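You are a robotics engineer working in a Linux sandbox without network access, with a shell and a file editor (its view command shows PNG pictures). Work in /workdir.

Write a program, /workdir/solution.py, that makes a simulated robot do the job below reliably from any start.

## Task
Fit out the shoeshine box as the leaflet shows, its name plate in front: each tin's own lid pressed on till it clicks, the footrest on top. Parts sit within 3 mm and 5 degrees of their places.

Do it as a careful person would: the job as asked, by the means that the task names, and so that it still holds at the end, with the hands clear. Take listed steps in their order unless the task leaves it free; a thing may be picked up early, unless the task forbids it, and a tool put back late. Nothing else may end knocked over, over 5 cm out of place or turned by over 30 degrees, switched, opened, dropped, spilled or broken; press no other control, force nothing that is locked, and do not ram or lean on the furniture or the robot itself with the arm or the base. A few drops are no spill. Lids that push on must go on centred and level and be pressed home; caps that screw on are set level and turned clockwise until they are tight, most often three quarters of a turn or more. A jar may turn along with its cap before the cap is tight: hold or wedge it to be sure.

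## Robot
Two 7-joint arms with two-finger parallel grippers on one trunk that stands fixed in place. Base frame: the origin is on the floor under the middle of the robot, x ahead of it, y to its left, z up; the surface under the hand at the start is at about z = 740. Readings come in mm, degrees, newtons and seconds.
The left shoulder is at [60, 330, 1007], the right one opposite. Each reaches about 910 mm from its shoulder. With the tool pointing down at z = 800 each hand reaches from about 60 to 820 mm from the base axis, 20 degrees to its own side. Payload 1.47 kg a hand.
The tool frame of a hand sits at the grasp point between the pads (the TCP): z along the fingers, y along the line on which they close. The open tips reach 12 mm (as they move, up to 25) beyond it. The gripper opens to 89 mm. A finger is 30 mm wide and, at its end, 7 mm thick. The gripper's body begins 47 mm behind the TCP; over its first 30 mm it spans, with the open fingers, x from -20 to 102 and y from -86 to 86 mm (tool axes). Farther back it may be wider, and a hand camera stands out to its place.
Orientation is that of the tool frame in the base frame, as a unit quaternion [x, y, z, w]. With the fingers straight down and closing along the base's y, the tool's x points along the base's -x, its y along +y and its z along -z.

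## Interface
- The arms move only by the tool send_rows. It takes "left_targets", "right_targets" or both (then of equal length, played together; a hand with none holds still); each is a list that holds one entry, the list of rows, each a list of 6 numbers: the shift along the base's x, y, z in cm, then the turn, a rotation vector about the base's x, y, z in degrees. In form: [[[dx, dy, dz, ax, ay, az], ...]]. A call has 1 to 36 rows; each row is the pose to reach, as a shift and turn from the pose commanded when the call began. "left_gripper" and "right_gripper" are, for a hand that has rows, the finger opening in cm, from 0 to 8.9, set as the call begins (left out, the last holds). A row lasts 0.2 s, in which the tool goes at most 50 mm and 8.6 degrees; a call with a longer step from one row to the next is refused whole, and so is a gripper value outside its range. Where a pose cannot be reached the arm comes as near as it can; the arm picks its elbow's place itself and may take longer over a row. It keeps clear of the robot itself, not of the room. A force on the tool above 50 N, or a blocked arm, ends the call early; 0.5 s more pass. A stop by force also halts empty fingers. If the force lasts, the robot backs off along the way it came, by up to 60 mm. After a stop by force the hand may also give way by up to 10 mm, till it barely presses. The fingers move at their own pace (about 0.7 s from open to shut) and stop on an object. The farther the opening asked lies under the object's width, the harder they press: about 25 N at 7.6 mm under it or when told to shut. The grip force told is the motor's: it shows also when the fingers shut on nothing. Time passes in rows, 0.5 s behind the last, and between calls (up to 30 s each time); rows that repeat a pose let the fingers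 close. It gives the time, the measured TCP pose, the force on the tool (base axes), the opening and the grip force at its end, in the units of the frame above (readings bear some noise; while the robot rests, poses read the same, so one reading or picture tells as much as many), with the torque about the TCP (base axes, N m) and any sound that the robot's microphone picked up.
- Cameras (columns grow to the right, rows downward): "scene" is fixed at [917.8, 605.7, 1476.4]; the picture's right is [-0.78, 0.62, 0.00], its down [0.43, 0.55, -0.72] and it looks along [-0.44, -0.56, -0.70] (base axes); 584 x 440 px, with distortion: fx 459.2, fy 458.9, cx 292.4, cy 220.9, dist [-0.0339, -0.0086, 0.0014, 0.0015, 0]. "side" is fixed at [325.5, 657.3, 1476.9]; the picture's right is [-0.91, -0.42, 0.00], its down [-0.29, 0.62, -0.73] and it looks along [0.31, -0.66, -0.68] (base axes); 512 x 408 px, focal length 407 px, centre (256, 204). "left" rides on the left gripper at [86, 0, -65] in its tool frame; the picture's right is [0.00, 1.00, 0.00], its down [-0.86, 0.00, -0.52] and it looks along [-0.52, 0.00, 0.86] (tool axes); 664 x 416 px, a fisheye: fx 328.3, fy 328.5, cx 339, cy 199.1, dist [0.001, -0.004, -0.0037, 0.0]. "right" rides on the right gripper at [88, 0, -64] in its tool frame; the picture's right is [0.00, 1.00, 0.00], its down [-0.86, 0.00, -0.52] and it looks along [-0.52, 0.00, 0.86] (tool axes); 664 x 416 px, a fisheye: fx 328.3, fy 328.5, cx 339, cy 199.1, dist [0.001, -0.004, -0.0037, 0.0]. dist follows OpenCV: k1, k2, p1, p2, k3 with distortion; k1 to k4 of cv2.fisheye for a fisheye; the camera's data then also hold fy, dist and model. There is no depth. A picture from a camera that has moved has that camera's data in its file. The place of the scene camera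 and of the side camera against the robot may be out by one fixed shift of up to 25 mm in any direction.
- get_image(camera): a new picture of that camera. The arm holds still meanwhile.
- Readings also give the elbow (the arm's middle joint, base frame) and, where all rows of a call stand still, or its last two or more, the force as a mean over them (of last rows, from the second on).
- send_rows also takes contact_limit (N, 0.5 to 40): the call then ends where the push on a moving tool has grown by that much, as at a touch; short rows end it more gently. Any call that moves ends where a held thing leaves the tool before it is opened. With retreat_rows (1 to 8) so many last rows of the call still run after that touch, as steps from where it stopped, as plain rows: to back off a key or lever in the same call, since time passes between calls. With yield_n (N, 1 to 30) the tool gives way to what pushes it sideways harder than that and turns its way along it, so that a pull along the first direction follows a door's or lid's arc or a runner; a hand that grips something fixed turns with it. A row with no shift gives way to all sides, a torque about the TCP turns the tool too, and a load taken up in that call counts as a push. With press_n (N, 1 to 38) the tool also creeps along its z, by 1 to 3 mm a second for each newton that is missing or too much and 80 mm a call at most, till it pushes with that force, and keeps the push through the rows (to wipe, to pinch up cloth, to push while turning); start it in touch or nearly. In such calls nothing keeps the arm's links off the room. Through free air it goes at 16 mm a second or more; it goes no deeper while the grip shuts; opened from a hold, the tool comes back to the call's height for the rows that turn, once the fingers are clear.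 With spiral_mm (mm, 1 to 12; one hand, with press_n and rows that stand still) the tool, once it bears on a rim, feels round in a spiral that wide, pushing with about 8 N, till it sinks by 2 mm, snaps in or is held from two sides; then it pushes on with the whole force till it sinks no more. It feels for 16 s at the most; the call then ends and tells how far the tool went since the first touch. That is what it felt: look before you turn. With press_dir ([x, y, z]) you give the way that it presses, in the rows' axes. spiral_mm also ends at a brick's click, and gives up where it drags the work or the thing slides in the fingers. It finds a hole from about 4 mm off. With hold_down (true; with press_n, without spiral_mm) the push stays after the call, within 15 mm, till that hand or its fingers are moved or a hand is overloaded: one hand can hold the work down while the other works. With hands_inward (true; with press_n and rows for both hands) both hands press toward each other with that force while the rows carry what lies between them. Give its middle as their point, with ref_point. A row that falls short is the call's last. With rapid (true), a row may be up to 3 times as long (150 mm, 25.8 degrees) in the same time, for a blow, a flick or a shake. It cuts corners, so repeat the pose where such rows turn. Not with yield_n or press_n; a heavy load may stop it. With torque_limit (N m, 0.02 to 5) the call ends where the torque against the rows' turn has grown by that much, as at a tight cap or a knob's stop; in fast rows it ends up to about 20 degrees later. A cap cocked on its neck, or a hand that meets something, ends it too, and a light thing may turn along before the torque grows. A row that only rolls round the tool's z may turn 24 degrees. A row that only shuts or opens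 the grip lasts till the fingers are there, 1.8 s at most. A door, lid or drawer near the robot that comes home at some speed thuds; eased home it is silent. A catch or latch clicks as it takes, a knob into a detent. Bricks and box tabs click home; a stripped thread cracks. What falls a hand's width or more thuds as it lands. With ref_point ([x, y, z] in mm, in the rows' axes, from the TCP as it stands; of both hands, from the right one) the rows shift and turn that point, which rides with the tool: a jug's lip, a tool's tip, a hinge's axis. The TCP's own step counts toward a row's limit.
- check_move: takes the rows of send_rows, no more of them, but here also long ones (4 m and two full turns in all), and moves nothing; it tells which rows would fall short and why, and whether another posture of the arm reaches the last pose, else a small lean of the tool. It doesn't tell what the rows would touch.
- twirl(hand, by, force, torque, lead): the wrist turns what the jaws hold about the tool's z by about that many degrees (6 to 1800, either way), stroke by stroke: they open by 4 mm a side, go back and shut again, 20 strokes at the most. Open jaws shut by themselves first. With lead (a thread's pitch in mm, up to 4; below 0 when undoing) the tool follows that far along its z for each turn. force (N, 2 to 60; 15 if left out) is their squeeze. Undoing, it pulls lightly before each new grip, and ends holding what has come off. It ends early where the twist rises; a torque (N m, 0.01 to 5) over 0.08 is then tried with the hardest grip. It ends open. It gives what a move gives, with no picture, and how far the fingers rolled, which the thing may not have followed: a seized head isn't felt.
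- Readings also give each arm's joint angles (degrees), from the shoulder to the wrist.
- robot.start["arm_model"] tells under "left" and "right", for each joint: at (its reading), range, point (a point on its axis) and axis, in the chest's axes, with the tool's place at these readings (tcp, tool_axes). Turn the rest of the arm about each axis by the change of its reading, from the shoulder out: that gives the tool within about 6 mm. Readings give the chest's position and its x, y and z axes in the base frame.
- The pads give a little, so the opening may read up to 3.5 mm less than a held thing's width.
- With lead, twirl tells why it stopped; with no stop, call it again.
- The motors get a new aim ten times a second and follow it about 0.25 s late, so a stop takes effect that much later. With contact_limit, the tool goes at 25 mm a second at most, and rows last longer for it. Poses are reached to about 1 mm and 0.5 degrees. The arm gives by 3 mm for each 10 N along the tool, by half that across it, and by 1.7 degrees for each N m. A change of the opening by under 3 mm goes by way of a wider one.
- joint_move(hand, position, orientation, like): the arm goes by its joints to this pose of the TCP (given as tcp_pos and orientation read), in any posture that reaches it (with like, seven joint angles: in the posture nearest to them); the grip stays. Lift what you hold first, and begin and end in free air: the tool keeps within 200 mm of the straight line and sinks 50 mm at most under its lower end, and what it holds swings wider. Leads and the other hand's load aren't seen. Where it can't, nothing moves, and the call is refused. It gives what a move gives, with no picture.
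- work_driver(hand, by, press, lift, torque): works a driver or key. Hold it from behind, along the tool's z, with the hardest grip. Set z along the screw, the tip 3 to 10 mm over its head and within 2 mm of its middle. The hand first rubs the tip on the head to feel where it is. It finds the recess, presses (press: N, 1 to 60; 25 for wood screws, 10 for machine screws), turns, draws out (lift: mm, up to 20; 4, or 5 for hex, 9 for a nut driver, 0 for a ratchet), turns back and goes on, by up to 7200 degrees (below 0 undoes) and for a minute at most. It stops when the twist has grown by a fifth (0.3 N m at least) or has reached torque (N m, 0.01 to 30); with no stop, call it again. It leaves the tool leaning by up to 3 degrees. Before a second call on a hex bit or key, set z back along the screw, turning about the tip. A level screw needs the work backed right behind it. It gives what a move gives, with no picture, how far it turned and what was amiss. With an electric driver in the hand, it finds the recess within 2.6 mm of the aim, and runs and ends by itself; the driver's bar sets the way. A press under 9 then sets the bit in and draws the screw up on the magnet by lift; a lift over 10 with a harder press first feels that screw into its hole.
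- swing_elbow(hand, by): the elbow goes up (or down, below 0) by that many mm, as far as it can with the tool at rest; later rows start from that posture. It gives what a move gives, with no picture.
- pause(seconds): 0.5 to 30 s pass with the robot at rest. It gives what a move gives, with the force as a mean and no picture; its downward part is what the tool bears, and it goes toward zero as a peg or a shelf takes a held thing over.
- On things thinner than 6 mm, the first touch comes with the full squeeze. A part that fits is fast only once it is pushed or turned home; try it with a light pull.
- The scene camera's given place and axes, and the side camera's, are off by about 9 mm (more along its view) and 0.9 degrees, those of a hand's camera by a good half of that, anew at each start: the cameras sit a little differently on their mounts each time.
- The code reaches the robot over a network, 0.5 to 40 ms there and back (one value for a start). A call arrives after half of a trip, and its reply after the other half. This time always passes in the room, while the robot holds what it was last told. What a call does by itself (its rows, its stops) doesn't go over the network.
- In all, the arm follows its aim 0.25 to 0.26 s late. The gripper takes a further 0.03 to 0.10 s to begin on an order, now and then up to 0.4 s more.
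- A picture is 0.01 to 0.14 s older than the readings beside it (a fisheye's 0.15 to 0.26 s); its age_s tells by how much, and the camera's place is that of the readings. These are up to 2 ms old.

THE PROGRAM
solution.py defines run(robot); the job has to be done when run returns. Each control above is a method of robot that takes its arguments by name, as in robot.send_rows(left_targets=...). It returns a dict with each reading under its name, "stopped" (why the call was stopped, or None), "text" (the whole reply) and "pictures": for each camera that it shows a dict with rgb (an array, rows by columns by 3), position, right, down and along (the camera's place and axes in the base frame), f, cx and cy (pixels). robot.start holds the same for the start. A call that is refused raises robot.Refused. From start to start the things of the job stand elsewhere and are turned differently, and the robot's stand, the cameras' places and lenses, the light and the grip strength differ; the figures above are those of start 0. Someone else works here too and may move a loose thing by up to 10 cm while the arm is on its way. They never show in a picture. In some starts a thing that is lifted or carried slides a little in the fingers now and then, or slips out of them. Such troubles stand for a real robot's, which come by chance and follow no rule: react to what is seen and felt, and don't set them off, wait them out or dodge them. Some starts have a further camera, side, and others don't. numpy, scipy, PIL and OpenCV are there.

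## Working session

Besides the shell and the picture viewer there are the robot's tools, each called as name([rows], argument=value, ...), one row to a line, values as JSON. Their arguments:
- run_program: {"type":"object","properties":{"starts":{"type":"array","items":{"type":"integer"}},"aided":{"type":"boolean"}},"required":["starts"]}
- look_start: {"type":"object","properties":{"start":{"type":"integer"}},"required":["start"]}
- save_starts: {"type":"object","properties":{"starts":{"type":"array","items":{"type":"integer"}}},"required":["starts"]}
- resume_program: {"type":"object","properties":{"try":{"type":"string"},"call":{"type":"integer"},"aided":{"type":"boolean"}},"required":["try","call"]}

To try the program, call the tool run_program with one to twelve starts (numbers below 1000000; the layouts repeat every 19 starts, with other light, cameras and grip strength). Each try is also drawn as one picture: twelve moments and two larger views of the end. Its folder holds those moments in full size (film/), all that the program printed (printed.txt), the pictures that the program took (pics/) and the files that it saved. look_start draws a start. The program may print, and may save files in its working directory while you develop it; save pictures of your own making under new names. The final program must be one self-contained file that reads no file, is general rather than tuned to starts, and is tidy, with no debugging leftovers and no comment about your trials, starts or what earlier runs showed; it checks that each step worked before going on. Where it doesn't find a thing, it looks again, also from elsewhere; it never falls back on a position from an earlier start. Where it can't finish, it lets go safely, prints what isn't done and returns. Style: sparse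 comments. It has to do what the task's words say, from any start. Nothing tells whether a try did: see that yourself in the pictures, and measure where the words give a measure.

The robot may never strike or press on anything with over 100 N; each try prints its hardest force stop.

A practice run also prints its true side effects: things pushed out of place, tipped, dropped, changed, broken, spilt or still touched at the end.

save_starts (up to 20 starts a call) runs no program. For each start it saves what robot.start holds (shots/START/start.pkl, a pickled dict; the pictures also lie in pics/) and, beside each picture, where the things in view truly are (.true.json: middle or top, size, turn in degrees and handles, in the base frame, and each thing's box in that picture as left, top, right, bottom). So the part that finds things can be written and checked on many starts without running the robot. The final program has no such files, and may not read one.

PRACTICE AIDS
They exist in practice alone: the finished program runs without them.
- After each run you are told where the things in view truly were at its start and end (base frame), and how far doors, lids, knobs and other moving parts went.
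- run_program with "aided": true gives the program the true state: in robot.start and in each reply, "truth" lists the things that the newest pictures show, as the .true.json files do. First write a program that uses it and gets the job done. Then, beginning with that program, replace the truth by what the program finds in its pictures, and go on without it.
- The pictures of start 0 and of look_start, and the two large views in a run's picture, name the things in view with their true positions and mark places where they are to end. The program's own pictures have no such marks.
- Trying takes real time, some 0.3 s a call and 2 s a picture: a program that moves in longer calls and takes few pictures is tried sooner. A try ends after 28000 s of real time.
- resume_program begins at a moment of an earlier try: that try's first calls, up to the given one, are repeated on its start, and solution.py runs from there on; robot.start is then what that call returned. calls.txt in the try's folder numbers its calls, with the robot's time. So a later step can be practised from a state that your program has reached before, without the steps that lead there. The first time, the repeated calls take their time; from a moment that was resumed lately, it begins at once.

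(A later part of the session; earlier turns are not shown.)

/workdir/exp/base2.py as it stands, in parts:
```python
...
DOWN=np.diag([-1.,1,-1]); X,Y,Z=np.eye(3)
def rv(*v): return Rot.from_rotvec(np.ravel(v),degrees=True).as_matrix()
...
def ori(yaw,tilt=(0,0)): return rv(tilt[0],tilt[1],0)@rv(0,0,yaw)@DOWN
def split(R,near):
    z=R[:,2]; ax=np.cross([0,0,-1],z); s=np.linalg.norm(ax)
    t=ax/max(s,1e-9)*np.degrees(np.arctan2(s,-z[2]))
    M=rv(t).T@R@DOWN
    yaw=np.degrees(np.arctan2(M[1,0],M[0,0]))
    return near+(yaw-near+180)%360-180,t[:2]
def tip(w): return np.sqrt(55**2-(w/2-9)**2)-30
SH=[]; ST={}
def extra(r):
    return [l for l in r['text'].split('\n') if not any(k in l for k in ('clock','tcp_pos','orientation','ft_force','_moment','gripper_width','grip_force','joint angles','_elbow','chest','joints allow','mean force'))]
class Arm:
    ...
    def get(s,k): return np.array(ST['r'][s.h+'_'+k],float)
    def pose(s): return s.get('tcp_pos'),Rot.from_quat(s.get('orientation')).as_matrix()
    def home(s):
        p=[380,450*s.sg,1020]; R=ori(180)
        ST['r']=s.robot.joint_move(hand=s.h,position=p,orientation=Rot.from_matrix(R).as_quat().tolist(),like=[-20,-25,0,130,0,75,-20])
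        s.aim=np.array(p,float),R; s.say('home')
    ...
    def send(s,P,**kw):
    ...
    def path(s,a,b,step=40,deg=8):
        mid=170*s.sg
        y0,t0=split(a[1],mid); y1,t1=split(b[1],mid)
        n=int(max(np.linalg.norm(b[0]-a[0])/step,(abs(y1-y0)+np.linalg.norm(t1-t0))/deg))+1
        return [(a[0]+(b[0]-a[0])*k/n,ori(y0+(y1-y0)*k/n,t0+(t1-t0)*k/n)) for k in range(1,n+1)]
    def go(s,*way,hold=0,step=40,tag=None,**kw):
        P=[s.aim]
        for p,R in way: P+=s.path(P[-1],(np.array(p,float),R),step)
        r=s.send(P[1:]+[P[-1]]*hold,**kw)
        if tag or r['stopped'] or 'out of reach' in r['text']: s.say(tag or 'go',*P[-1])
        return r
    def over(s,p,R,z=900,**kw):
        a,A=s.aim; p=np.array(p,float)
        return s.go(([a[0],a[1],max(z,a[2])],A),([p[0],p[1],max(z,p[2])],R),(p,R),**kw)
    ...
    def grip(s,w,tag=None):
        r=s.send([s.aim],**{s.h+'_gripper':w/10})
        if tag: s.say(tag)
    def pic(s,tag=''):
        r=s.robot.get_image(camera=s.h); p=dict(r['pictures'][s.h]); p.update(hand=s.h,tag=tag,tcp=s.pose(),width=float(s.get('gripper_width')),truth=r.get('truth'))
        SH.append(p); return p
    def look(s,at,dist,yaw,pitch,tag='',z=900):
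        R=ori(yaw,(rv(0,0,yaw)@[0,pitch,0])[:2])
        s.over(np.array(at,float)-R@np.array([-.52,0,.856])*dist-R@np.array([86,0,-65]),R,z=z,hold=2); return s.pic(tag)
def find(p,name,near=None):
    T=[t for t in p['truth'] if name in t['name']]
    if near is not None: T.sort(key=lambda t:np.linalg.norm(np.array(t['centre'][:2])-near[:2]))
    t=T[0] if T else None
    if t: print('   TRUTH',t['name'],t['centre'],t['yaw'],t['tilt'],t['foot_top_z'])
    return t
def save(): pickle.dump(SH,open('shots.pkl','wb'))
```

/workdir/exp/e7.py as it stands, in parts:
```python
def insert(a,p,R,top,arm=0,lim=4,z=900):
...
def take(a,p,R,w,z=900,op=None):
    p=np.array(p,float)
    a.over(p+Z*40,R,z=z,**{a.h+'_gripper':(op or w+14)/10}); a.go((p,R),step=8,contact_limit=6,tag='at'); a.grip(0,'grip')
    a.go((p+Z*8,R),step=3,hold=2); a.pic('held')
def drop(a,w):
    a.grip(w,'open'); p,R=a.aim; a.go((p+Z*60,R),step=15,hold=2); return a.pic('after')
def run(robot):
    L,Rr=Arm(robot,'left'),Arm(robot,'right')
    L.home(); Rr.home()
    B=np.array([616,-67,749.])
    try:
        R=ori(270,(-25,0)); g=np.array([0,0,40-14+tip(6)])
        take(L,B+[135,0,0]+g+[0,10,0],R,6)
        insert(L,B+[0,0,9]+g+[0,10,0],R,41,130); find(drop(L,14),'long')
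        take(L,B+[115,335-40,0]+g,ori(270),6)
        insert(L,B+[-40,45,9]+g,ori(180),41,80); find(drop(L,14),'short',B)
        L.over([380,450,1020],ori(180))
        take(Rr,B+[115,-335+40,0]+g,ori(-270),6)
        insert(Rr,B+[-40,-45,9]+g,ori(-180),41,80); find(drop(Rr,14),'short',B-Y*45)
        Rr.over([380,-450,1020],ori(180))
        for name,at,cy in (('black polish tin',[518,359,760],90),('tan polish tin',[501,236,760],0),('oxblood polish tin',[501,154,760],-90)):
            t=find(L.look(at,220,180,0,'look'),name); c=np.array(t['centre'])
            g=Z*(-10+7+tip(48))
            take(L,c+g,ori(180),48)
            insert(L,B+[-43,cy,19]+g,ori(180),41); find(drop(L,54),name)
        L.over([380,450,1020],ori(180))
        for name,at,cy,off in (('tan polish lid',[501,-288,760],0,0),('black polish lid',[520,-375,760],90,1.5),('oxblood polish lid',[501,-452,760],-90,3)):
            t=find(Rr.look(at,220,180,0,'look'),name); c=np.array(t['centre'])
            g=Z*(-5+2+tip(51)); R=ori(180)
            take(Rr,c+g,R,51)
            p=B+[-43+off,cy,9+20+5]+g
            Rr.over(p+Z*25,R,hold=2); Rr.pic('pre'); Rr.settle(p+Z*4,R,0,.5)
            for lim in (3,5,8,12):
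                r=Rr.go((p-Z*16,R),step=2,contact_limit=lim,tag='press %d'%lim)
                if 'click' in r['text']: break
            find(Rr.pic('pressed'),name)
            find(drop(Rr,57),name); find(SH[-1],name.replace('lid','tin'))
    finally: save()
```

```bash
cd /workdir && cat > pp.sh <<'E'
#!/bin/bash
# compact printed.txt
sed -e 's/; the commanded pose now lies on the row.s line, as far along as the tool got//g' -e 's/stopped in row [0-9]* ([a-z]* hand): the force on the tool changed by as much as was asked/TOUCH/g' -e 's/  */ /g' -e 's/\[ /[/g' "$@"
E
chmod +x pp.sh; ./pp.sh runs/009_start0/printed.txt | cut -c1-210 | head -75
```

```text
l home [379.7 450.2 1020. ] J [-18 -27 -2 134 -1 73 -20] F [-0.9 0.6 0. ] [-0.01 -0.07 0.03] w 88.9 0.1
r home [379.6 -450.2 1020. ] J [-19 -27 -1 134 -1 73 -20] F [0. 1. 0.8] [0.04 0.01 -0.04] w 88.9 0.0
l go [726.1 -27. 906.7] err [-24.9 30. 67. ] [1.4 -2.3 -4.9] J [18 70 16 24 7 78 107] F [-0.5 -0.3 0.3] [-0.02 0.01 0. ] w 19.7 0.1 left hand out of reach, approached as far as the arm can: row 17 (row 17: the 
l at [729.2 -32. 885.1] err [-21.8 25. 85.4] [1. -2.2 -3.8] J [18 71 18 26 5 75 107] F [-0.1 -0.4 0.4] [-0.03 -0.02 -0.01] w 19.7 0.0 left hand out of reach, approached as far as the arm can: row 4 (row 4: the 
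l grip [729.2 -32. 885.1] J [18 71 18 26 5 75 107] F [0.1 -0.5 -0.2] [0. -0.02 0.02] w 0.0 20.3
l go [731.4 -36. 868.8] err [-19.6 21. 61.1] [0.9 -2. -2.9] J [18 75 22 21 1 75 109] F [-0.5 -0.4 -0.5] [-0.05 0.03 -0.02] w 0.0 20.0 left hand out of reach, approached as far as the arm can: row 7 (row 7: the 
l settled 5 [615.5 -57.5 855.2] err [-0.5 -0.5 -0.5] [-0.5 0.1 0.2] J [10 42 26 87 8 42 113] F [0. -0.3 0.3] [0. 0.01 -0.01] w 0.0 20.4
l down [615. -57.4 804.7] err [-1. -0.4 -2.5] [-0.5 0.1 0.2] J [9 47 26 88 6 37 112] F [0.5 -0.2 0.3] [-0.01 0.02 -0.02] w 0.0 20.7
l open [615. -57.3 805.2] J [9 46 26 88 6 37 112] F [0.9 -0.8 -0.5] [-0.01 0. 0. ] w 14.0 0.1
 TRUTH long divider [751.0, -67.0, 769.0] -90.0 0 [749.0, 789.0]
l at [731.2 228.9 798.4] err [0.2 0.9 -1.3] [-0.4 0.1 0.2] J [1 54 12 66 -11 62 104] F [-0.8 -0.3 -0.1] [0. -0.04 0.04] w 19.9 0.0
l grip [731. 228.9 798.2] J [1 54 12 66 -11 62 104] F [-0.1 0. -0.3] [-0.05 0.01 0.02] w 6.0 24.3
l settled 5 [576.1 -21.9 856.1] err [0.1 0.1 0.4] [-0.3 -0.2 -0.2] J [11 40 31 85 -22 61 47] F [0.3 0.3 -0.6] [0.02 -0.04 0. ] w 6.0 23.9
l down [575.9 -22.4 838. ] err [-0.1 -0.4 30.8] [-0.2 -0.7 -0.1] TOUCH J [11 42 32 86 -24 59 48] F [-0.9 -0.1 -0.2] [0. 0.01 0. ] w 6.0 24.2 TOUCH
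l wiggle [576.4 -22.1 809.6] err [0.4 -0.1 0.9] [0. 0.3 0.5] J [11 44 30 86 -25 57 49] F [2.2 -1.4 0.1] [0. -0.01 0.02] w 6.0 24.3
l down [576. -21.5 808.1] err [0. 0.5 0.9] [0. 0.3 -0.5] J [11 44 30 86 -25 57 48] F [2.2 -2.7 0.5] [0. 0.01 0.06] w 6.0 24.4
l open [576. -21.7 807.2] J [11 45 30 86 -25 57 48] F [-0.1 -0.6 -0.3] [0.05 0.01 0.04] w 14.0 0.1
 TRUTH short divider [615.0, -22.0, 777.0] 180.0 0 [757.0, 797.0]
r at [730.9 -363.2 799.6] err [-0.1 -1.2 -0.1] [0.2 0.2 0.5] J [-4 51 2 69 -2 60 88] F [1.1 0.4 -0.2] [-0.01 0.01 -0.01] w 19.5 0.0
r grip [730.8 -363.2 799.4] J [-4 51 2 69 -2 60 88] F [-0.1 -0.2 0.2] [0. -0.01 0.02] w 6.1 24.4
r settled 5 [576.4 -112. 856.2] err [0.4 0. 0.5] [0.1 -0.3 0.3] J [2 26 23 104 -12 52 31] F [0. 0.3 -0.4] [0.01 -0.01 0.01] w 6.1 24.7
r down [576.6 -112.1 807.7] err [0.6 -0.1 0.5] [0. -0.2 0.3] TOUCH J [2 31 23 106 -16 47 33] F [-0.6 0. 0.1] [-0.04 0.03 -0.01] w 6.1 24.0 TOUCH
r open [575.9 -113.1 807.6] J [2 31 24 106 -16 47 33] F [0. -0.3 0.1] [-0.01 0.01 0.01] w 14.2 0.0
 TRUTH short divider [615.0, -112.0, 777.0] 0.0 0 [757.0, 797.0]
 TRUTH small black polish tin [518.0, 359.0, 759.0] 172.0 0 [749.0, 769.0]
l at [516.2 357.8 778.4] err [-1.8 -1.2 -0.5] [0. 0.6 -0.5] J [-18 17 14 131 -8 34 2] F [0.3 -1.1 0.3] [0.01 0. 0. ] w 62.4 0.0
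l grip [516.2 357.9 778.3] J [-18 17 14 131 -8 33 2] F [-0.1 -0.2 0. ] [-0.01 -0.01 0. ] w 46.9 25.0
l settled 3 [573.1 22.7 835.2] err [0.1 -0.3 0.3] [-0.1 0.2 0.2] J [10 35 25 94 -17 55 42] F [-0.6 0. 0. ] [0. 0. 0.] w 46.9 25.0
l down [573.7 22.8 786.2] err [0.7 -0.2 -0.2] [-0.2 0.3 0.1] J [12 40 23 95 -19 49 43] F [-0.5 0.6 0.2] [0.06 0.01 0.03] w 46.9 24.6
l open [573.6 22.8 786.3] J [12 40 23 96 -19 48 43] F [0.2 0.3 1.1] [0. 0.01 -0.02] w 54.4 0.1
 TRUTH small black polish tin [575.0, 23.0, 767.0] 172.0 0 [757.0, 777.0]
 TRUTH small tan polish tin [501.0, 236.0, 759.0] -90.0 0 [749.0, 769.0]
l at [501.8 236. 778.6] err [0.8 0. -0.3] [-0.2 0.2 0.2] J [-11 17 23 132 -12 33 20] F [-1.3 0.4 0.1] [0.03 0.01 0. ] w 62.2 0.1
l grip [501.7 236. 778.7] J [-11 17 23 132 -12 33 20] F [-0.9 0.4 0.5] [-0.02 -0.04 -0.04] w 48.0 24.3
l settled 1 [573. -66.8 833.9] err [0. 0.2 -1. ] [-0.2 0. 0.2] J [19 46 27 77 -22 62 49] F [-0.3 0.5 -1. ] [-0.01 -0.03 0.02] w 48.0 25.0
l down [572.7 -65.7 786.8] err [-0.3 1.3 0.4] [-0.2 -0.1 0.2] J [20 50 26 79 -23 57 50] F [0.1 0.4 1.5] [0.01 -0.02 -0.01] w 48.0 25.6
l open [572.6 -65.6 785.4] J [20 50 26 79 -23 56 50] F [-0.2 -0.5 0. ] [-0.03 0.01 0.02] w 53.8 0.1
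 TRUTH small tan polish tin [572.0, -65.0, 767.0] -90.0 0 [757.0, 777.0]
 TRUTH small oxblood polish tin [501.0, 154.0, 759.0] -90.0 0 [749.0, 769.0]
l at [499.8 154.8 779.1] err [-1.2 0.8 0.2] [-0.1 0.1 0.2] J [-4 21 25 127 -15 35 33] F [-0.6 0.1 0.6] [-0.01 0. 0.01] w 61.5 0.1
l grip [499.9 154.9 779.2] J [-4 21 25 127 -15 35 33] F [-0.8 -0.2 0.9] [-0.01 -0.02 -0.02] w 48.1 25.4
l settled 2 [573.3 -157.5 835.7] err [0.3 -0.5 0.8] [0. 0. 0.1] J [33 63 25 45 -23 76 51] F [0.3 0. -0.5] [0.02 0.03 0. ] w 48.1 24.7
l down [573.1 -158.3 787.7] err [0.1 -1.3 1.3] [0. 0. 0.1] J [33 66 24 48 -23 70 52] F [0.3 -0.3 -0.5] [0.01 -0.01 0.01] w 48.1 24.8
l open [573.2 -157.9 787.9] J [33 66 24 48 -23 70 52] F [-0.7 1.6 -0.2] [-0.01 0. -0.02] w 53.2 0.0
 TRUTH small oxblood polish tin [574.0, -159.0, 767.0] -90.0 0 [757.0, 777.0]
 TRUTH small tan polish lid [501.0, -288.0, 754.0] -90.0 0 [749.0, 759.0]
r at [499.8 -288.5 774.1] err [-1.2 -0.5 0.6] [-0. 0.2 -0.1] J [-9 15 14 135 -7 31 11] F [0.3 0.5 0.5] [-0.02 -0.01 0.02] w 65.3 0.1
r grip [500. -288.5 773.8] J [-9 15 14 135 -7 31 11] F [0.7 0.3 0.2] [-0.03 -0.01 -0.02] w 52.6 25.0
r settled 1 [573.1 -67.4 807.2] err [0.1 -0.4 0.7] [-0.1 0.2 0. ] J [7 34 23 101 -17 49 38] F [0.5 -0.1 0.5] [0.02 0.01 -0.01] w 52.6 25.1
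r press 3 [574.1 -67. 799.6] err [1.1 0. 13.1] [-0.1 0.2 -0.1] TOUCH J [8 34 22 101 -17 48 38] F [0.1 -0.3 0.9] [0.02 -0.01 -0.04] w 52.6 24.5 TOUCH
r press 5 [574.1 -66. 797.9] err [1.1 1. 11.4] [-0.1 0.2 -0.1] TOUCH J [8 35 22 101 -17 48 38] F [-0.8 -0.3 0.9] [0.02 -0.01 0. ] w 52.6 25.3 TOUCH
r press 8 [572.6 -67. 794. ] err [-0.4 0. 7.5] [0.1 0. -0. ] TOUCH J [8 35 22 102 -17 47 38] F [-0.7 -1. 1.7] [0.01 -0.01 -0.03] w 52.6 24.4 heard: snap TOUCH
r press 12 [574.5 -66.3 793.1] err [1.5 0.7 6.6] [0.1 -0.3 -0. ] J [8 35 22 102 -17 47 38] F [-3.7 -0.2 9. ] [-0.09 0.04 0.01] w 52.6 24.9
 TRUTH small tan polish lid [575.0, -66.0, 775.0] -90.0 0 [769.0, 780.0]
r open [574.6 -66.5 793.2] J [8 35 22 102 -17 47 38] F [0.2 0.2 -0.1] [-0.03 0.02 0. ] w 56.4 0.0
 TRUTH small tan polish lid [575.0, -67.0, 775.0] -90.0 0 [770.0, 780.0]
 TRUTH small tan polish tin [575.0, -67.0, 767.0] -89.0 0 [757.0, 777.0]
 TRUTH small black polish lid [520.0, -375.0, 754.0] -50.0 0 [749.0, 759.0]
r at [520.5 -375.4 773.4] err [0.5 -0.4 -0.1] [0. -0.1 -0. ] J [-19 18 13 130 -8 32 0] F [-0.2 -0.1 0.2] [0.02 0.02 0. ] w 64.3 0.1
r grip [520.7 -375.6 773.4] J [-19 18 13 130 -8 32 0] F [-0.7 0.3 0.5] [-0.02 -0.01 0.01] w 51.2 24.4
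r settled 2 [574.3 22.6 805.8] err [-0.2 -0.4 -0.7] [-0. -0.1 0. ] J [16 42 24 87 -19 55 46] F [0.7 0.2 -0.5] [0.02 -0.01 0.01] w 51.2 24.7
r press 3 [574.8 23.4 795.1] err [0.3 0.4 8.6] [0.2 0.3 -0. ] TOUCH J [16 44 23 87 -19 54 46] F [-0.8 0.2 1.9] [-0.03 -0.02 0.01] w 51.2 25.2 TOUCH
r press 5 [575. 22.6 795.3] err [0.5 -0.4 8.8] [0.3 0.3 -0. ] TOUCH J [16 44 23 87 -19 54 46] F [0.3 0.7 1.7] [0.01 -0.02 -0.01] w 51.2 25.1 TOUCH
r press 8 [574.9 22.6 795.3] err [0.4 -0.4 8.8] [0. -0.1 -0. ] TOUCH J [17 43 23 87 -20 54 46] F [0. 0.2 0.9] [0.01 0.02 -0.01] w 51.2 25.0 TOUCH
r press 12 [575.4 22.8 794.3] err [0.9 -0.2 7.8] [-0.2 -0.2 -0.1] TOUCH J [17 44 23 87 -20 54 46] F [-0.7 -0.5 1.2] [0. 0.04 -0.01] w 51.2 24.8 heard: snap TOUCH
 TRUTH small black polish lid [575.0, 23.0, 775.0] -51.0 0 [770.0, 780.0]
r open [574.9 22.8 793.7] J [17 44 23 87 -20 53 46] F [-0.2 0.5 -1.1] [0.03 -0.01 0.01] w 56.5 0.1
 TRUTH small black polish lid [575.0, 23.0, 775.0] -51.0 0 [770.0, 780.0]
 TRUTH small black polish tin [575.0, 23.0, 767.0] 172.0 0 [757.0, 777.0]
 TRUTH small oxblood polish lid [501.0, -452.0, 754.0] -90.0 0 [749.0, 759.0]
r at [500. -452.5 773.9] err [-1. -0.5 0.4] [-0.3 0.1 0.3] J [-25 17 10 131 -6 32 -11] F [0.5 0.2 0.2] [0.01 0. 0.01] w 64.7 0.1
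r grip [499.8 -452.7 773.7] J [-25 17 10 132 -6 32 -11] F [-0.5 0.5 0. ] [-0.03 0. 0.03] w 52.4 25.0
r settled 5 [575.2 -157. 806.3] err [-0.8 0. -0.2] [0.1 0.1 -0.1] J [-2 28 22 110 -14 45 28] F [0.2 1.1 0.2] [0. 0.03 0.01] w 52.4 24.6
r press 3 [575.8 -156.7 801.4] err [-0.2 0.3 14.9] [0.1 0.1 -0.1] TOUCH J [-2 28 22 110 -15 44 28] F [0.3 0.6 0.6] [0.01 0.01 0.01] w 52.4 24.6 TOUCH
r press 5 [576.2 -156.9 801. ] err [0.2 0.1 14.5] [0.1 0.1 -0.1] TOUCH J [-2 28 22 110 -15 44 28] F [1. -0.1 1.4] [-0.02 0.01 -0.02] w 52.4 24.7 TOUCH
```

```bash
cd /workdir
python3 - <<'E'
s=open('/workdir/exp/e7.py').read()
s=s[:s.index('def run')]+'''
def run(robot):
    L,Rr=Arm(robot,'left'),Arm(robot,'right')
    L.home(); Rr.home()
    B=np.array([616,-67,749.])
    try:
        for a,at,ang in ((L,[600,250,755],45),(Rr,[469,-549,746],32)):
            t=find(a.look(at,250,180,0,'look'),'post',np.array(at)); c=np.array(t['centre']); print(ST['r'].keys())
            u=rv(0,0,t['yaw']-90)@X; s,k=np.sin(np.radians(ang)),np.cos(np.radians(ang))
            z=-u*s-Z*k; x=-u*k+Z*s; R=np.c_[x,np.cross(z,x),z]
            corner=c+u*(-77+95)+Z*(-6+1.5); p=corner-z*tip(40)+x*15
            P=np.c_[R[:,1],np.cross(u,R[:,1]),u]; o=c-u*77
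            gp,gR=P.T@(p-o),P.T@R
            take(a,p,R,40)
            a.go((p+Z*150,R),hold=2); find(a.pic('up'),'post',c)
            for T in (np.eye(3),rv(0,0,180)):
                if (T@gR)[1,2]*a.sg<0: break
            q=B+[0,147.7*a.sg,8]+T@gp; Q=T@gR
            a.over(q+Z*70,Q,z=950,hold=2,tag='above'); find(a.pic('up'),'post',q)
            insert(a,q,Q,42,0,z=800); find(a.pic('in'),'post',q)
            a.grip(52,'open'); a.go((q-Q[:,2]*70,Q),step=15,hold=2); find(a.pic('after'),'post',q)
            a.over([380,450*a.sg,1020],ori(180),z=1000)
        a=L; R=ori(270); g=Z*(2+tip(42))
        a.look(B+Z*150,230,180,10,'pegs',z=1000); a.look(B+Z*150+Y*147,150,230,10,'pegs',z=1000)
        take(a,B+[-145,0,0]+g,R,42,z=980)
        insert(a,B+Z*143+g,R,19,147,z=980); find(drop(a,54),'footrest'); 
        a.look(B+Z*150,230,180,10,'end',z=1000)
        a.over([380,450*a.sg,1020],ori(180),z=1000)
    finally: save()
'''
open('/workdir/exp/e8.py','w').write(s)
E
cat exp/base2.py exp/e8.py > solution.py
```

```text
(no output)
```

run_program(starts=[0], aided=true)

```text
start 0: the program ran to its end; ended at 108 s after 67 calls; force stops 0; side effects: none; picture: runs/010_start0/film.png
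truly, at the start (base frame, mm): long divider middle [751.0, -67.0, 769.0], turned -90.0 degrees; short divider middle [731.0, 268.0, 769.0], turned -90.0 degrees; footrest post middle [600.0, 250.0, 755.0], turned -149.0 degrees; short divider middle [731.0, -402.0, 769.0], turned -90.0 degrees; footrest post middle [469.0, -549.0, 746.0], turned -85.0 degrees; footrest middle [471.0, -67.0, 757.0], turned -90.0 degrees; small black polish tin middle [518.0, 359.0, 759.0], turned 172.0 degrees; small tan polish tin middle [501.0, 236.0, 759.0], turned -90.0 degrees; small oxblood polish tin middle [501.0, 154.0, 759.0], turned -90.0 degrees; wax dauber middle [563.0, 194.0, 783.0], turned -38.0 degrees; shoe white bottle middle [828.0, 276.0, 795.0], turned 84.0 degrees; small buffing brush middle [642.0, -380.0, 770.0], turned -17.0 degrees; small black polish lid middle [520.0, -375.0, 754.0], turned -50.0 degrees; small tan polish lid middle [501.0, -288.0, 754.0], turned -90.0 degrees; small oxblood polish lid middle [501.0, -452.0, 754.0], turned -90.0 degrees; shoeshine box middle [616.0, -67.0, 774.0], turned -90.0 degrees
truly, at the end (base frame, mm): long divider middle [751.0, -67.0, 769.0], turned -90.0 degrees; short divider middle [731.0, 268.0, 769.0], turned -90.0 degrees; footrest post middle [616.0, 80.0, 834.0], turned 0.0 degrees; short divider middle [731.0, -402.0, 769.0], turned -90.0 degrees; footrest post middle [616.0, -215.0, 834.0], turned 180.0 degrees; footrest middle [617.0, -66.0, 900.0], turned -90.0 degrees; small black polish tin middle [518.0, 359.0, 759.0], turned 172.0 degrees; small tan polish tin middle [501.0, 236.0, 759.0], turned -90.0 degrees; small oxblood polish tin middle [501.0, 154.0, 759.0], turned -90.0 degrees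; wax dauber middle [563.0, 194.0, 783.0], turned -38.0 degrees; shoe white bottle middle [828.0, 276.0, 795.0], turned 84.0 degrees; small buffing brush middle [642.0, -380.0, 770.0], turned -17.0 degrees; small black polish lid middle [520.0, -375.0, 754.0], turned -50.0 degrees; small tan polish lid middle [501.0, -288.0, 754.0], turned -90.0 degrees; small oxblood polish lid middle [501.0, -452.0, 754.0], turned -90.0 degrees
 of", 'chest position', 'chest axes', 'truth', 'pictures'])
r at [ 451.5 -551.2  769.6] err [ 0.4 -0.6 -0.1] [ 0.1  0.2 -0.1]  J [ -18   14  -12  141   96   20 -125] F [ 0.2 -1.6  0.7] [ 0.01 -0.01  0.02] w 53.6 0.1
r grip [ 451.5 -550.1  769.2]  J [ -18   14  -12  141   96   20 -125] F [-0.1 -0.6  0.6] [0.02 0.04 0.02] w 39.7 24.6
   TRUTH footrest post [470.0, -550.0, 897.0] -85.0 90 [891.0, 904.0]
r above [ 617.  -237.4  921.9] err [ 1.  1. -0.] [ 0.  -0.4  0.1]  J [-13  28   3  99  57  77  53] F [-0.6 -1.1 -0.6] [ 0.   -0.02  0.04] w 39.7 24.5
   TRUTH footrest post [617.0, -215.0, 904.0] -180.0 1 [827.0, 981.0]
r settled 1 [ 615.8 -238.7  899.6] err [-0.2 -0.3 -0.3] [ 0.1 -0.1 -0. ]  J [-13  30   3 100  58  76  51] F [-0.6 -0.2 -0.3] [-0.04 -0.02 -0.03] w 39.7 24.8
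r down [ 615.  -238.6  851.7] err [-1.  -0.2  1.3] [ 0.7 -0.2 -0.1] stopped in row 10 (right hand): the force on the tool changed by as much as was asked; the commanded pose now lies on the row's line, as far along as the tool got J [-15  36   6 100  58  72  46] F [0.2 1.7 0.8] [0.07 0.   0.  ] w 39.7 24.9 stopped in row 10 (right hand): the force on the tool changed by as much as was asked; the commanded pose now lies on the row's line, as far along as the tool got
   TRUTH footrest post [615.0, -215.0, 834.0] 180.0 1 [757.0, 911.0]
r open [ 614.8 -239.4  852. ]  J [-15  35   5 101  58  72  47] F [-0.2 -0.1 -0.5] [0.01 0.   0.01] w 51.9 0.1
   TRUTH footrest post [616.0, -215.0, 834.0] 180.0 0 [757.0, 911.0]
l at [470.  -68.  774.5] err [-1.  -1.  -0.2] [ 0.1  0.4 -0.3]  J [ 20  38  28 102 -23  46 149] F [ 0.3 -0.8 -0.4] [ 0.05 -0.03  0.02] w 55.7 0.1
l grip [470.2 -68.  774.7]  J [ 20  38  28 102 -23  46 149] F [0.1 0.3 0.8] [0.04 0.01 0.01] w 42.0 24.7
l settled 5 [616.6 -66.8 942.5] err [ 0.6  0.2 -0.2] [ 0.2  0.2 -0.2]  J [ 25  53  26  46 -20  85 133] F [-1.4  0.  -1.2] [-0.04  0.01 -0.04] w 42.0 24.9
l down [616.5 -68.  917.8] err [ 0.5 -1.   1.6] [ 0.1  0.1 -0.2]  J [ 24  52  26  51 -20  81 133] F [0.6 0.2 0.8] [-0.03  0.03 -0.02] w 42.0 24.8
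l open [616.4 -67.9 915.4]  J [ 24  52  26  51 -20  80 133] F [ 0.  -0.5  1.2] [0.03 0.04 0.01] w 54.4 0.1
   TRUTH footrest post [616.0, 80.0, 834.0] 0.0 0 [757.0, 911.0]
l go [614.9 -67.8 988. ] err [-11.3  -0.8 -46.7] [-7.8  8.  89.4]  J [ 32  63  21  18 -19 101 128] F [ 0.  -0.5  0. ] [ 0.03 -0.05  0.02] w 54.4 0.0 left hand out of reach, approached as far as the arm can: row 1 (row 1: the arm is stretched; short by 13.0 mm and 0.0 degrees)
```

```bash
cd /workdir && ./pp.sh runs/010_start0/printed.txt | cut -c1-200 | head -60
```

```text
l home [379.6 450. 1020.5] J [-19 -27 -2 134 -1 73 -20] F [-0.4 0.4 0. ] [0.01 -0.03 0.03] w 88.9 0.1
r home [379.2 -450.3 1019.7] J [-19 -27 -1 134 -1 73 -20] F [-0.7 -0.2 -0.1] [0.04 0. 0.02] w 88.9 0.0
 TRUTH footrest post [600.0, 250.0, 755.0] -149.0 90 [749.0, 761.0]
dict_keys(['stopped', 'text', 'clock', 'left_tcp_pos', 'left_orientation', 'left_ft_force', 'left_mean force', 'left_moment', 'left_gripper_width', 'left_grip_force', 'left_joint angles', 'left_elbow'
l at [588.2 269.9 778.6] err [0.7 -0.9 0.6] [-0.2 -0. -0.1] J [-40 32 38 126 68 24 -130] F [0.1 0.1 -0.2] [0. 0.02 0.01] w 54.1 0.1
l grip [587.8 270. 778.5] J [-40 32 38 126 68 24 -130] F [0.2 -0.5 -0.2] [-0.04 -0.02 0.01] w 39.8 24.7
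 TRUTH footrest post [599.0, 248.0, 905.0] -149.0 90 [899.0, 911.0]
l above [616.7 103.7 927.5] err [0.7 0. -0.8] [-0.3 -0.1 -0.2] J [-16 26 29 102 41 54 74] F [0.9 0.9 0.1] [-0.03 0.01 -0.01] w 39.8 25.3
 TRUTH footrest post [617.0, 80.0, 904.0] 0.0 0 [826.0, 981.0]
l settled 0 [615.8 103.5 905.8] err [-0.2 -0.2 -0.5] [-0.2 -0.1 0. ] J [-15 28 28 104 42 51 72] F [1.3 0.1 -1.1] [0. -0.02 0.01] w 39.8 24.8
l down [616.2 103.6 897.6] err [0.2 -0.1 40.8] [0. -0. 0.1] TOUCH J [-15 29 28 104 42 50 72] F [-0.8 0.1 -0.9] [0.04 0. -0.01] w 39.8 25.1 TOUCH
l wiggle [616.5 103.5 870.7] err [0.5 -0.2 12.4] [-0.1 -0.1 0.2] J [-15 31 28 104 43 48 70] F [0.5 0.7 -0.5] [0.03 -0.01 0.03] w 39.8 24.6
l down [615.7 104.5 857.7] err [-0.3 0.8 0.9] [-0.2 -0.1 -0.3] J [-14 33 28 104 43 47 68] F [0.5 -1. 1.5] [-0.08 -0.01 0.02] w 39.8 24.4
 TRUTH footrest post [616.0, 81.0, 834.0] -1.0 0 [757.0, 911.0]
l open [615.6 104.3 856.8] J [-14 33 28 104 42 47 69] F [0.5 0.5 0.1] [0.01 -0.01 0.01] w 52.2 0.0
 TRUTH footrest post [616.0, 81.0, 834.0] 0.0 0 [757.0, 911.0]
 TRUTH footrest post [469.0, -549.0, 746.0] -85.0 90 [740.0, 752.0]
dict_keys(['stopped', 'text', 'clock', 'left_tcp_pos', 'left_orientation', 'left_ft_force', 'left_mean force', 'left_moment', 'left_gripper_width', 'left_grip_force', 'left_joint angles', 'left_elbow'
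r at [451.5 -551.2 769.6] err [0.4 -0.6 -0.1] [0.1 0.2 -0.1] J [-18 14 -12 141 96 20 -125] F [0.2 -1.6 0.7] [0.01 -0.01 0.02] w 53.6 0.1
r grip [451.5 -550.1 769.2] J [-18 14 -12 141 96 20 -125] F [-0.1 -0.6 0.6] [0.02 0.04 0.02] w 39.7 24.6
 TRUTH footrest post [470.0, -550.0, 897.0] -85.0 90 [891.0, 904.0]
r above [617. -237.4 921.9] err [1. 1. -0.] [0. -0.4 0.1] J [-13 28 3 99 57 77 53] F [-0.6 -1.1 -0.6] [0. -0.02 0.04] w 39.7 24.5
 TRUTH footrest post [617.0, -215.0, 904.0] -180.0 1 [827.0, 981.0]
r settled 1 [615.8 -238.7 899.6] err [-0.2 -0.3 -0.3] [0.1 -0.1 -0. ] J [-13 30 3 100 58 76 51] F [-0.6 -0.2 -0.3] [-0.04 -0.02 -0.03] w 39.7 24.8
r down [615. -238.6 851.7] err [-1. -0.2 1.3] [0.7 -0.2 -0.1] TOUCH J [-15 36 6 100 58 72 46] F [0.2 1.7 0.8] [0.07 0. 0. ] w 39.7 24.9 TOUCH
 TRUTH footrest post [615.0, -215.0, 834.0] 180.0 1 [757.0, 911.0]
r open [614.8 -239.4 852. ] J [-15 35 5 101 58 72 47] F [-0.2 -0.1 -0.5] [0.01 0. 0.01] w 51.9 0.1
 TRUTH footrest post [616.0, -215.0, 834.0] 180.0 0 [757.0, 911.0]
l at [470. -68. 774.5] err [-1. -1. -0.2] [0.1 0.4 -0.3] J [20 38 28 102 -23 46 149] F [0.3 -0.8 -0.4] [0.05 -0.03 0.02] w 55.7 0.1
l grip [470.2 -68. 774.7] J [20 38 28 102 -23 46 149] F [0.1 0.3 0.8] [0.04 0.01 0.01] w 42.0 24.7
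l settled 5 [616.6 -66.8 942.5] err [0.6 0.2 -0.2] [0.2 0.2 -0.2] J [25 53 26 46 -20 85 133] F [-1.4 0. -1.2] [-0.04 0.01 -0.04] w 42.0 24.9
l down [616.5 -68. 917.8] err [0.5 -1. 1.6] [0.1 0.1 -0.2] J [24 52 26 51 -20 81 133] F [0.6 0.2 0.8] [-0.03 0.03 -0.02] w 42.0 24.8
l open [616.4 -67.9 915.4] J [24 52 26 51 -20 80 133] F [0. -0.5 1.2] [0.03 0.04 0.01] w 54.4 0.1
 TRUTH footrest post [616.0, 80.0, 834.0] 0.0 0 [757.0, 911.0]
l go [614.9 -67.8 988. ] err [-11.3 -0.8 -46.7] [-7.8 8. 89.4] J [32 63 21 18 -19 101 128] F [0. -0.5 0. ] [0.03 -0.05 0.02] w 54.4 0.0 left hand out of reach, approached as far as the arm can: row 1 
```

```bash
cd /workdir
cat > exp/e9.py <<'E'
def margin(a,p,R):
    D=np.array(p)-246.8*R[:,2]-[60,330*a.sg,1007]; k=D@R[:,2]
    return 648.9-np.hypot(np.sqrt(D@D-k*k)-76,k)
def near(p,name,c):
    T=[t for t in p['truth'] if t['name']==name]
    return min(T,key=lambda t:np.linalg.norm(np.array(t['centre'])-c)) if T else None
def run(robot):
    L,Rr=Arm(robot,'left'),Arm(robot,'right')
    Arm.say=lambda s,tag,p=None,R=None: (print('   !',s.h,tag,s.pose()[0].round(),s.get('gripper_width'),[e[:150] for e in extra(ST['r'])]) if tag=='go' else None)
    L.home(); Rr.home()
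    W=robot.start['truth']
    B=np.array([t for t in W if t['name']=='footrest'][0]['centre'])+[145,0,0]
    order=['short','tin','lid','brush','bottle','dauber','post','footrest']
    T=sorted([t for t in W if any(o in t['name'] for o in order)],key=lambda t:min(i for i,o in enumerate(order) if o in t['name']))
    last=None
    try:
      for t in T:
        c=np.array(t['centre']); name=t['name']; a=L if c[1]>=B[1] else Rr
        if t['tilt']!=(90 if 'post' in name else 0) or margin(a,[c[0],c[1],900],DOWN)<12: continue
        if last not in (a,None): last.over([380,450*last.sg,1000],ori(180))
        last=a
        a.over([c[0],c[1],900],ori(180),hold=1,**{a.h+'_gripper':8.9}); t2=near(a.pic('look'),name,c)
        if t2 is None: print('unseen',name); continue
        if np.linalg.norm(np.array(t2['centre'])-c)>2: print('   MOVED',name,c,t2['centre'],t2['yaw']-t['yaw'],t2['tilt'])
        t.update(t2); c=np.array(t['centre'])
        if t['tilt']!=(90 if 'post' in name else 0) or margin(a,[c[0],c[1],900],DOWN)<12: continue
        w,dep,yaws=[v for k,v in dict(short=(6,14,[0,180]),tin=(48,13,None),lid=(51,8,None),brush=(34,16,[0,180]),bottle=(26,18,None),dauber=(26,20,None),post=(40,10,[90,270]),footrest=(42,14,[0,180])).items() if k in name][0]
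        yaws=np.arange(0,360,15) if yaws is None else np.array(yaws)+t['yaw']
        ztip=t['foot_top_z'][1]-dep; best=[]
        for y in yaws:
            R=ori(y); p=np.array([c[0],c[1],ztip+tip(w)]); d=np.degrees(np.arctan2(c[1]-330*a.sg,c[0]-60))
            yy=split(R,170*a.sg)[0]
            if abs(yy-d-180*a.sg)>150: continue
            G=np.array([[x,s*(w/2+k),0] for x in(-15,0,15) for s in(-1,1) for k in(6,19)])@R.T+p; cl=30
            for o in W:
                if o is t or o['foot_top_z'][1]<ztip-2: continue
                sz=np.array(o['size']); sz=sz[[0,2]] if 'post' in o['name'] and o['tilt']>45 else (np.full(2,sz.max()) if o['tilt']>45 else sz[:2])
                q=abs(((G-o['centre'])@rv(0,0,o['yaw']))[:,:2])-sz/2
                cl=min(cl,np.linalg.norm(np.maximum(q,0),axis=1).min())
            best.append((cl-abs(abs(yy)-180)/30,cl,y))
        if not best or max(best)[1]<3: continue
        R=ori(max(best)[2]); p=np.array([c[0],c[1],ztip+tip(w)])
        a.over(p+Z*25,R,**{a.h+'_gripper':(w+12)/10})
        if a.go((p,R),step=8,contact_limit=6)['stopped']: a.go((p+Z*100,R)); continue
        a.grip(0); w0=a.get('gripper_width')
        if abs(w0-w)>4: print('missed',name,w0); find(a.pic('miss'),name,c); a.grip(w+12); a.go((p+Z*100,R)); continue
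        up=np.array([p[0],p[1],900]); mid=np.array([B[0]-100,B[1]+100*a.sg,900])
        out=[]
        for way in ([(p+Z*10,R)],[(up,R),(mid,R)],[(up,R),(p+Z*25,R)]):
            r=a.go(*way,hold=2,step=30); u=near(a.pic('held'),name,a.pose()[0])
            if u: out.append(((np.array(u['centre'])-a.pose()[0]-(c-p))@R).round().astype(int).tolist()+[round(u['yaw']-t['yaw']),u['tilt']-t['tilt']])
            if r['stopped']: break
        if r['stopped'] or np.abs(out).max()>2: print('SLIP',name,out,w0,a.get('gripper_width'),'t',r['clock'],'pic',len(SH)-1,u)
        else: print('ok',name.replace('small ','').replace('polish ',''),end='; ')
        if not r['stopped']: a.go((p,R),step=8,contact_limit=4) if 0 else a.send(a.path(a.aim,(p,R),8),contact_limit=4)
        a.grip(w+10); a.go(([*a.aim[0][:2],900],R))
    finally: save()
E
cat exp/base2.py exp/e9.py > solution.py
```

```text
(no output)
```

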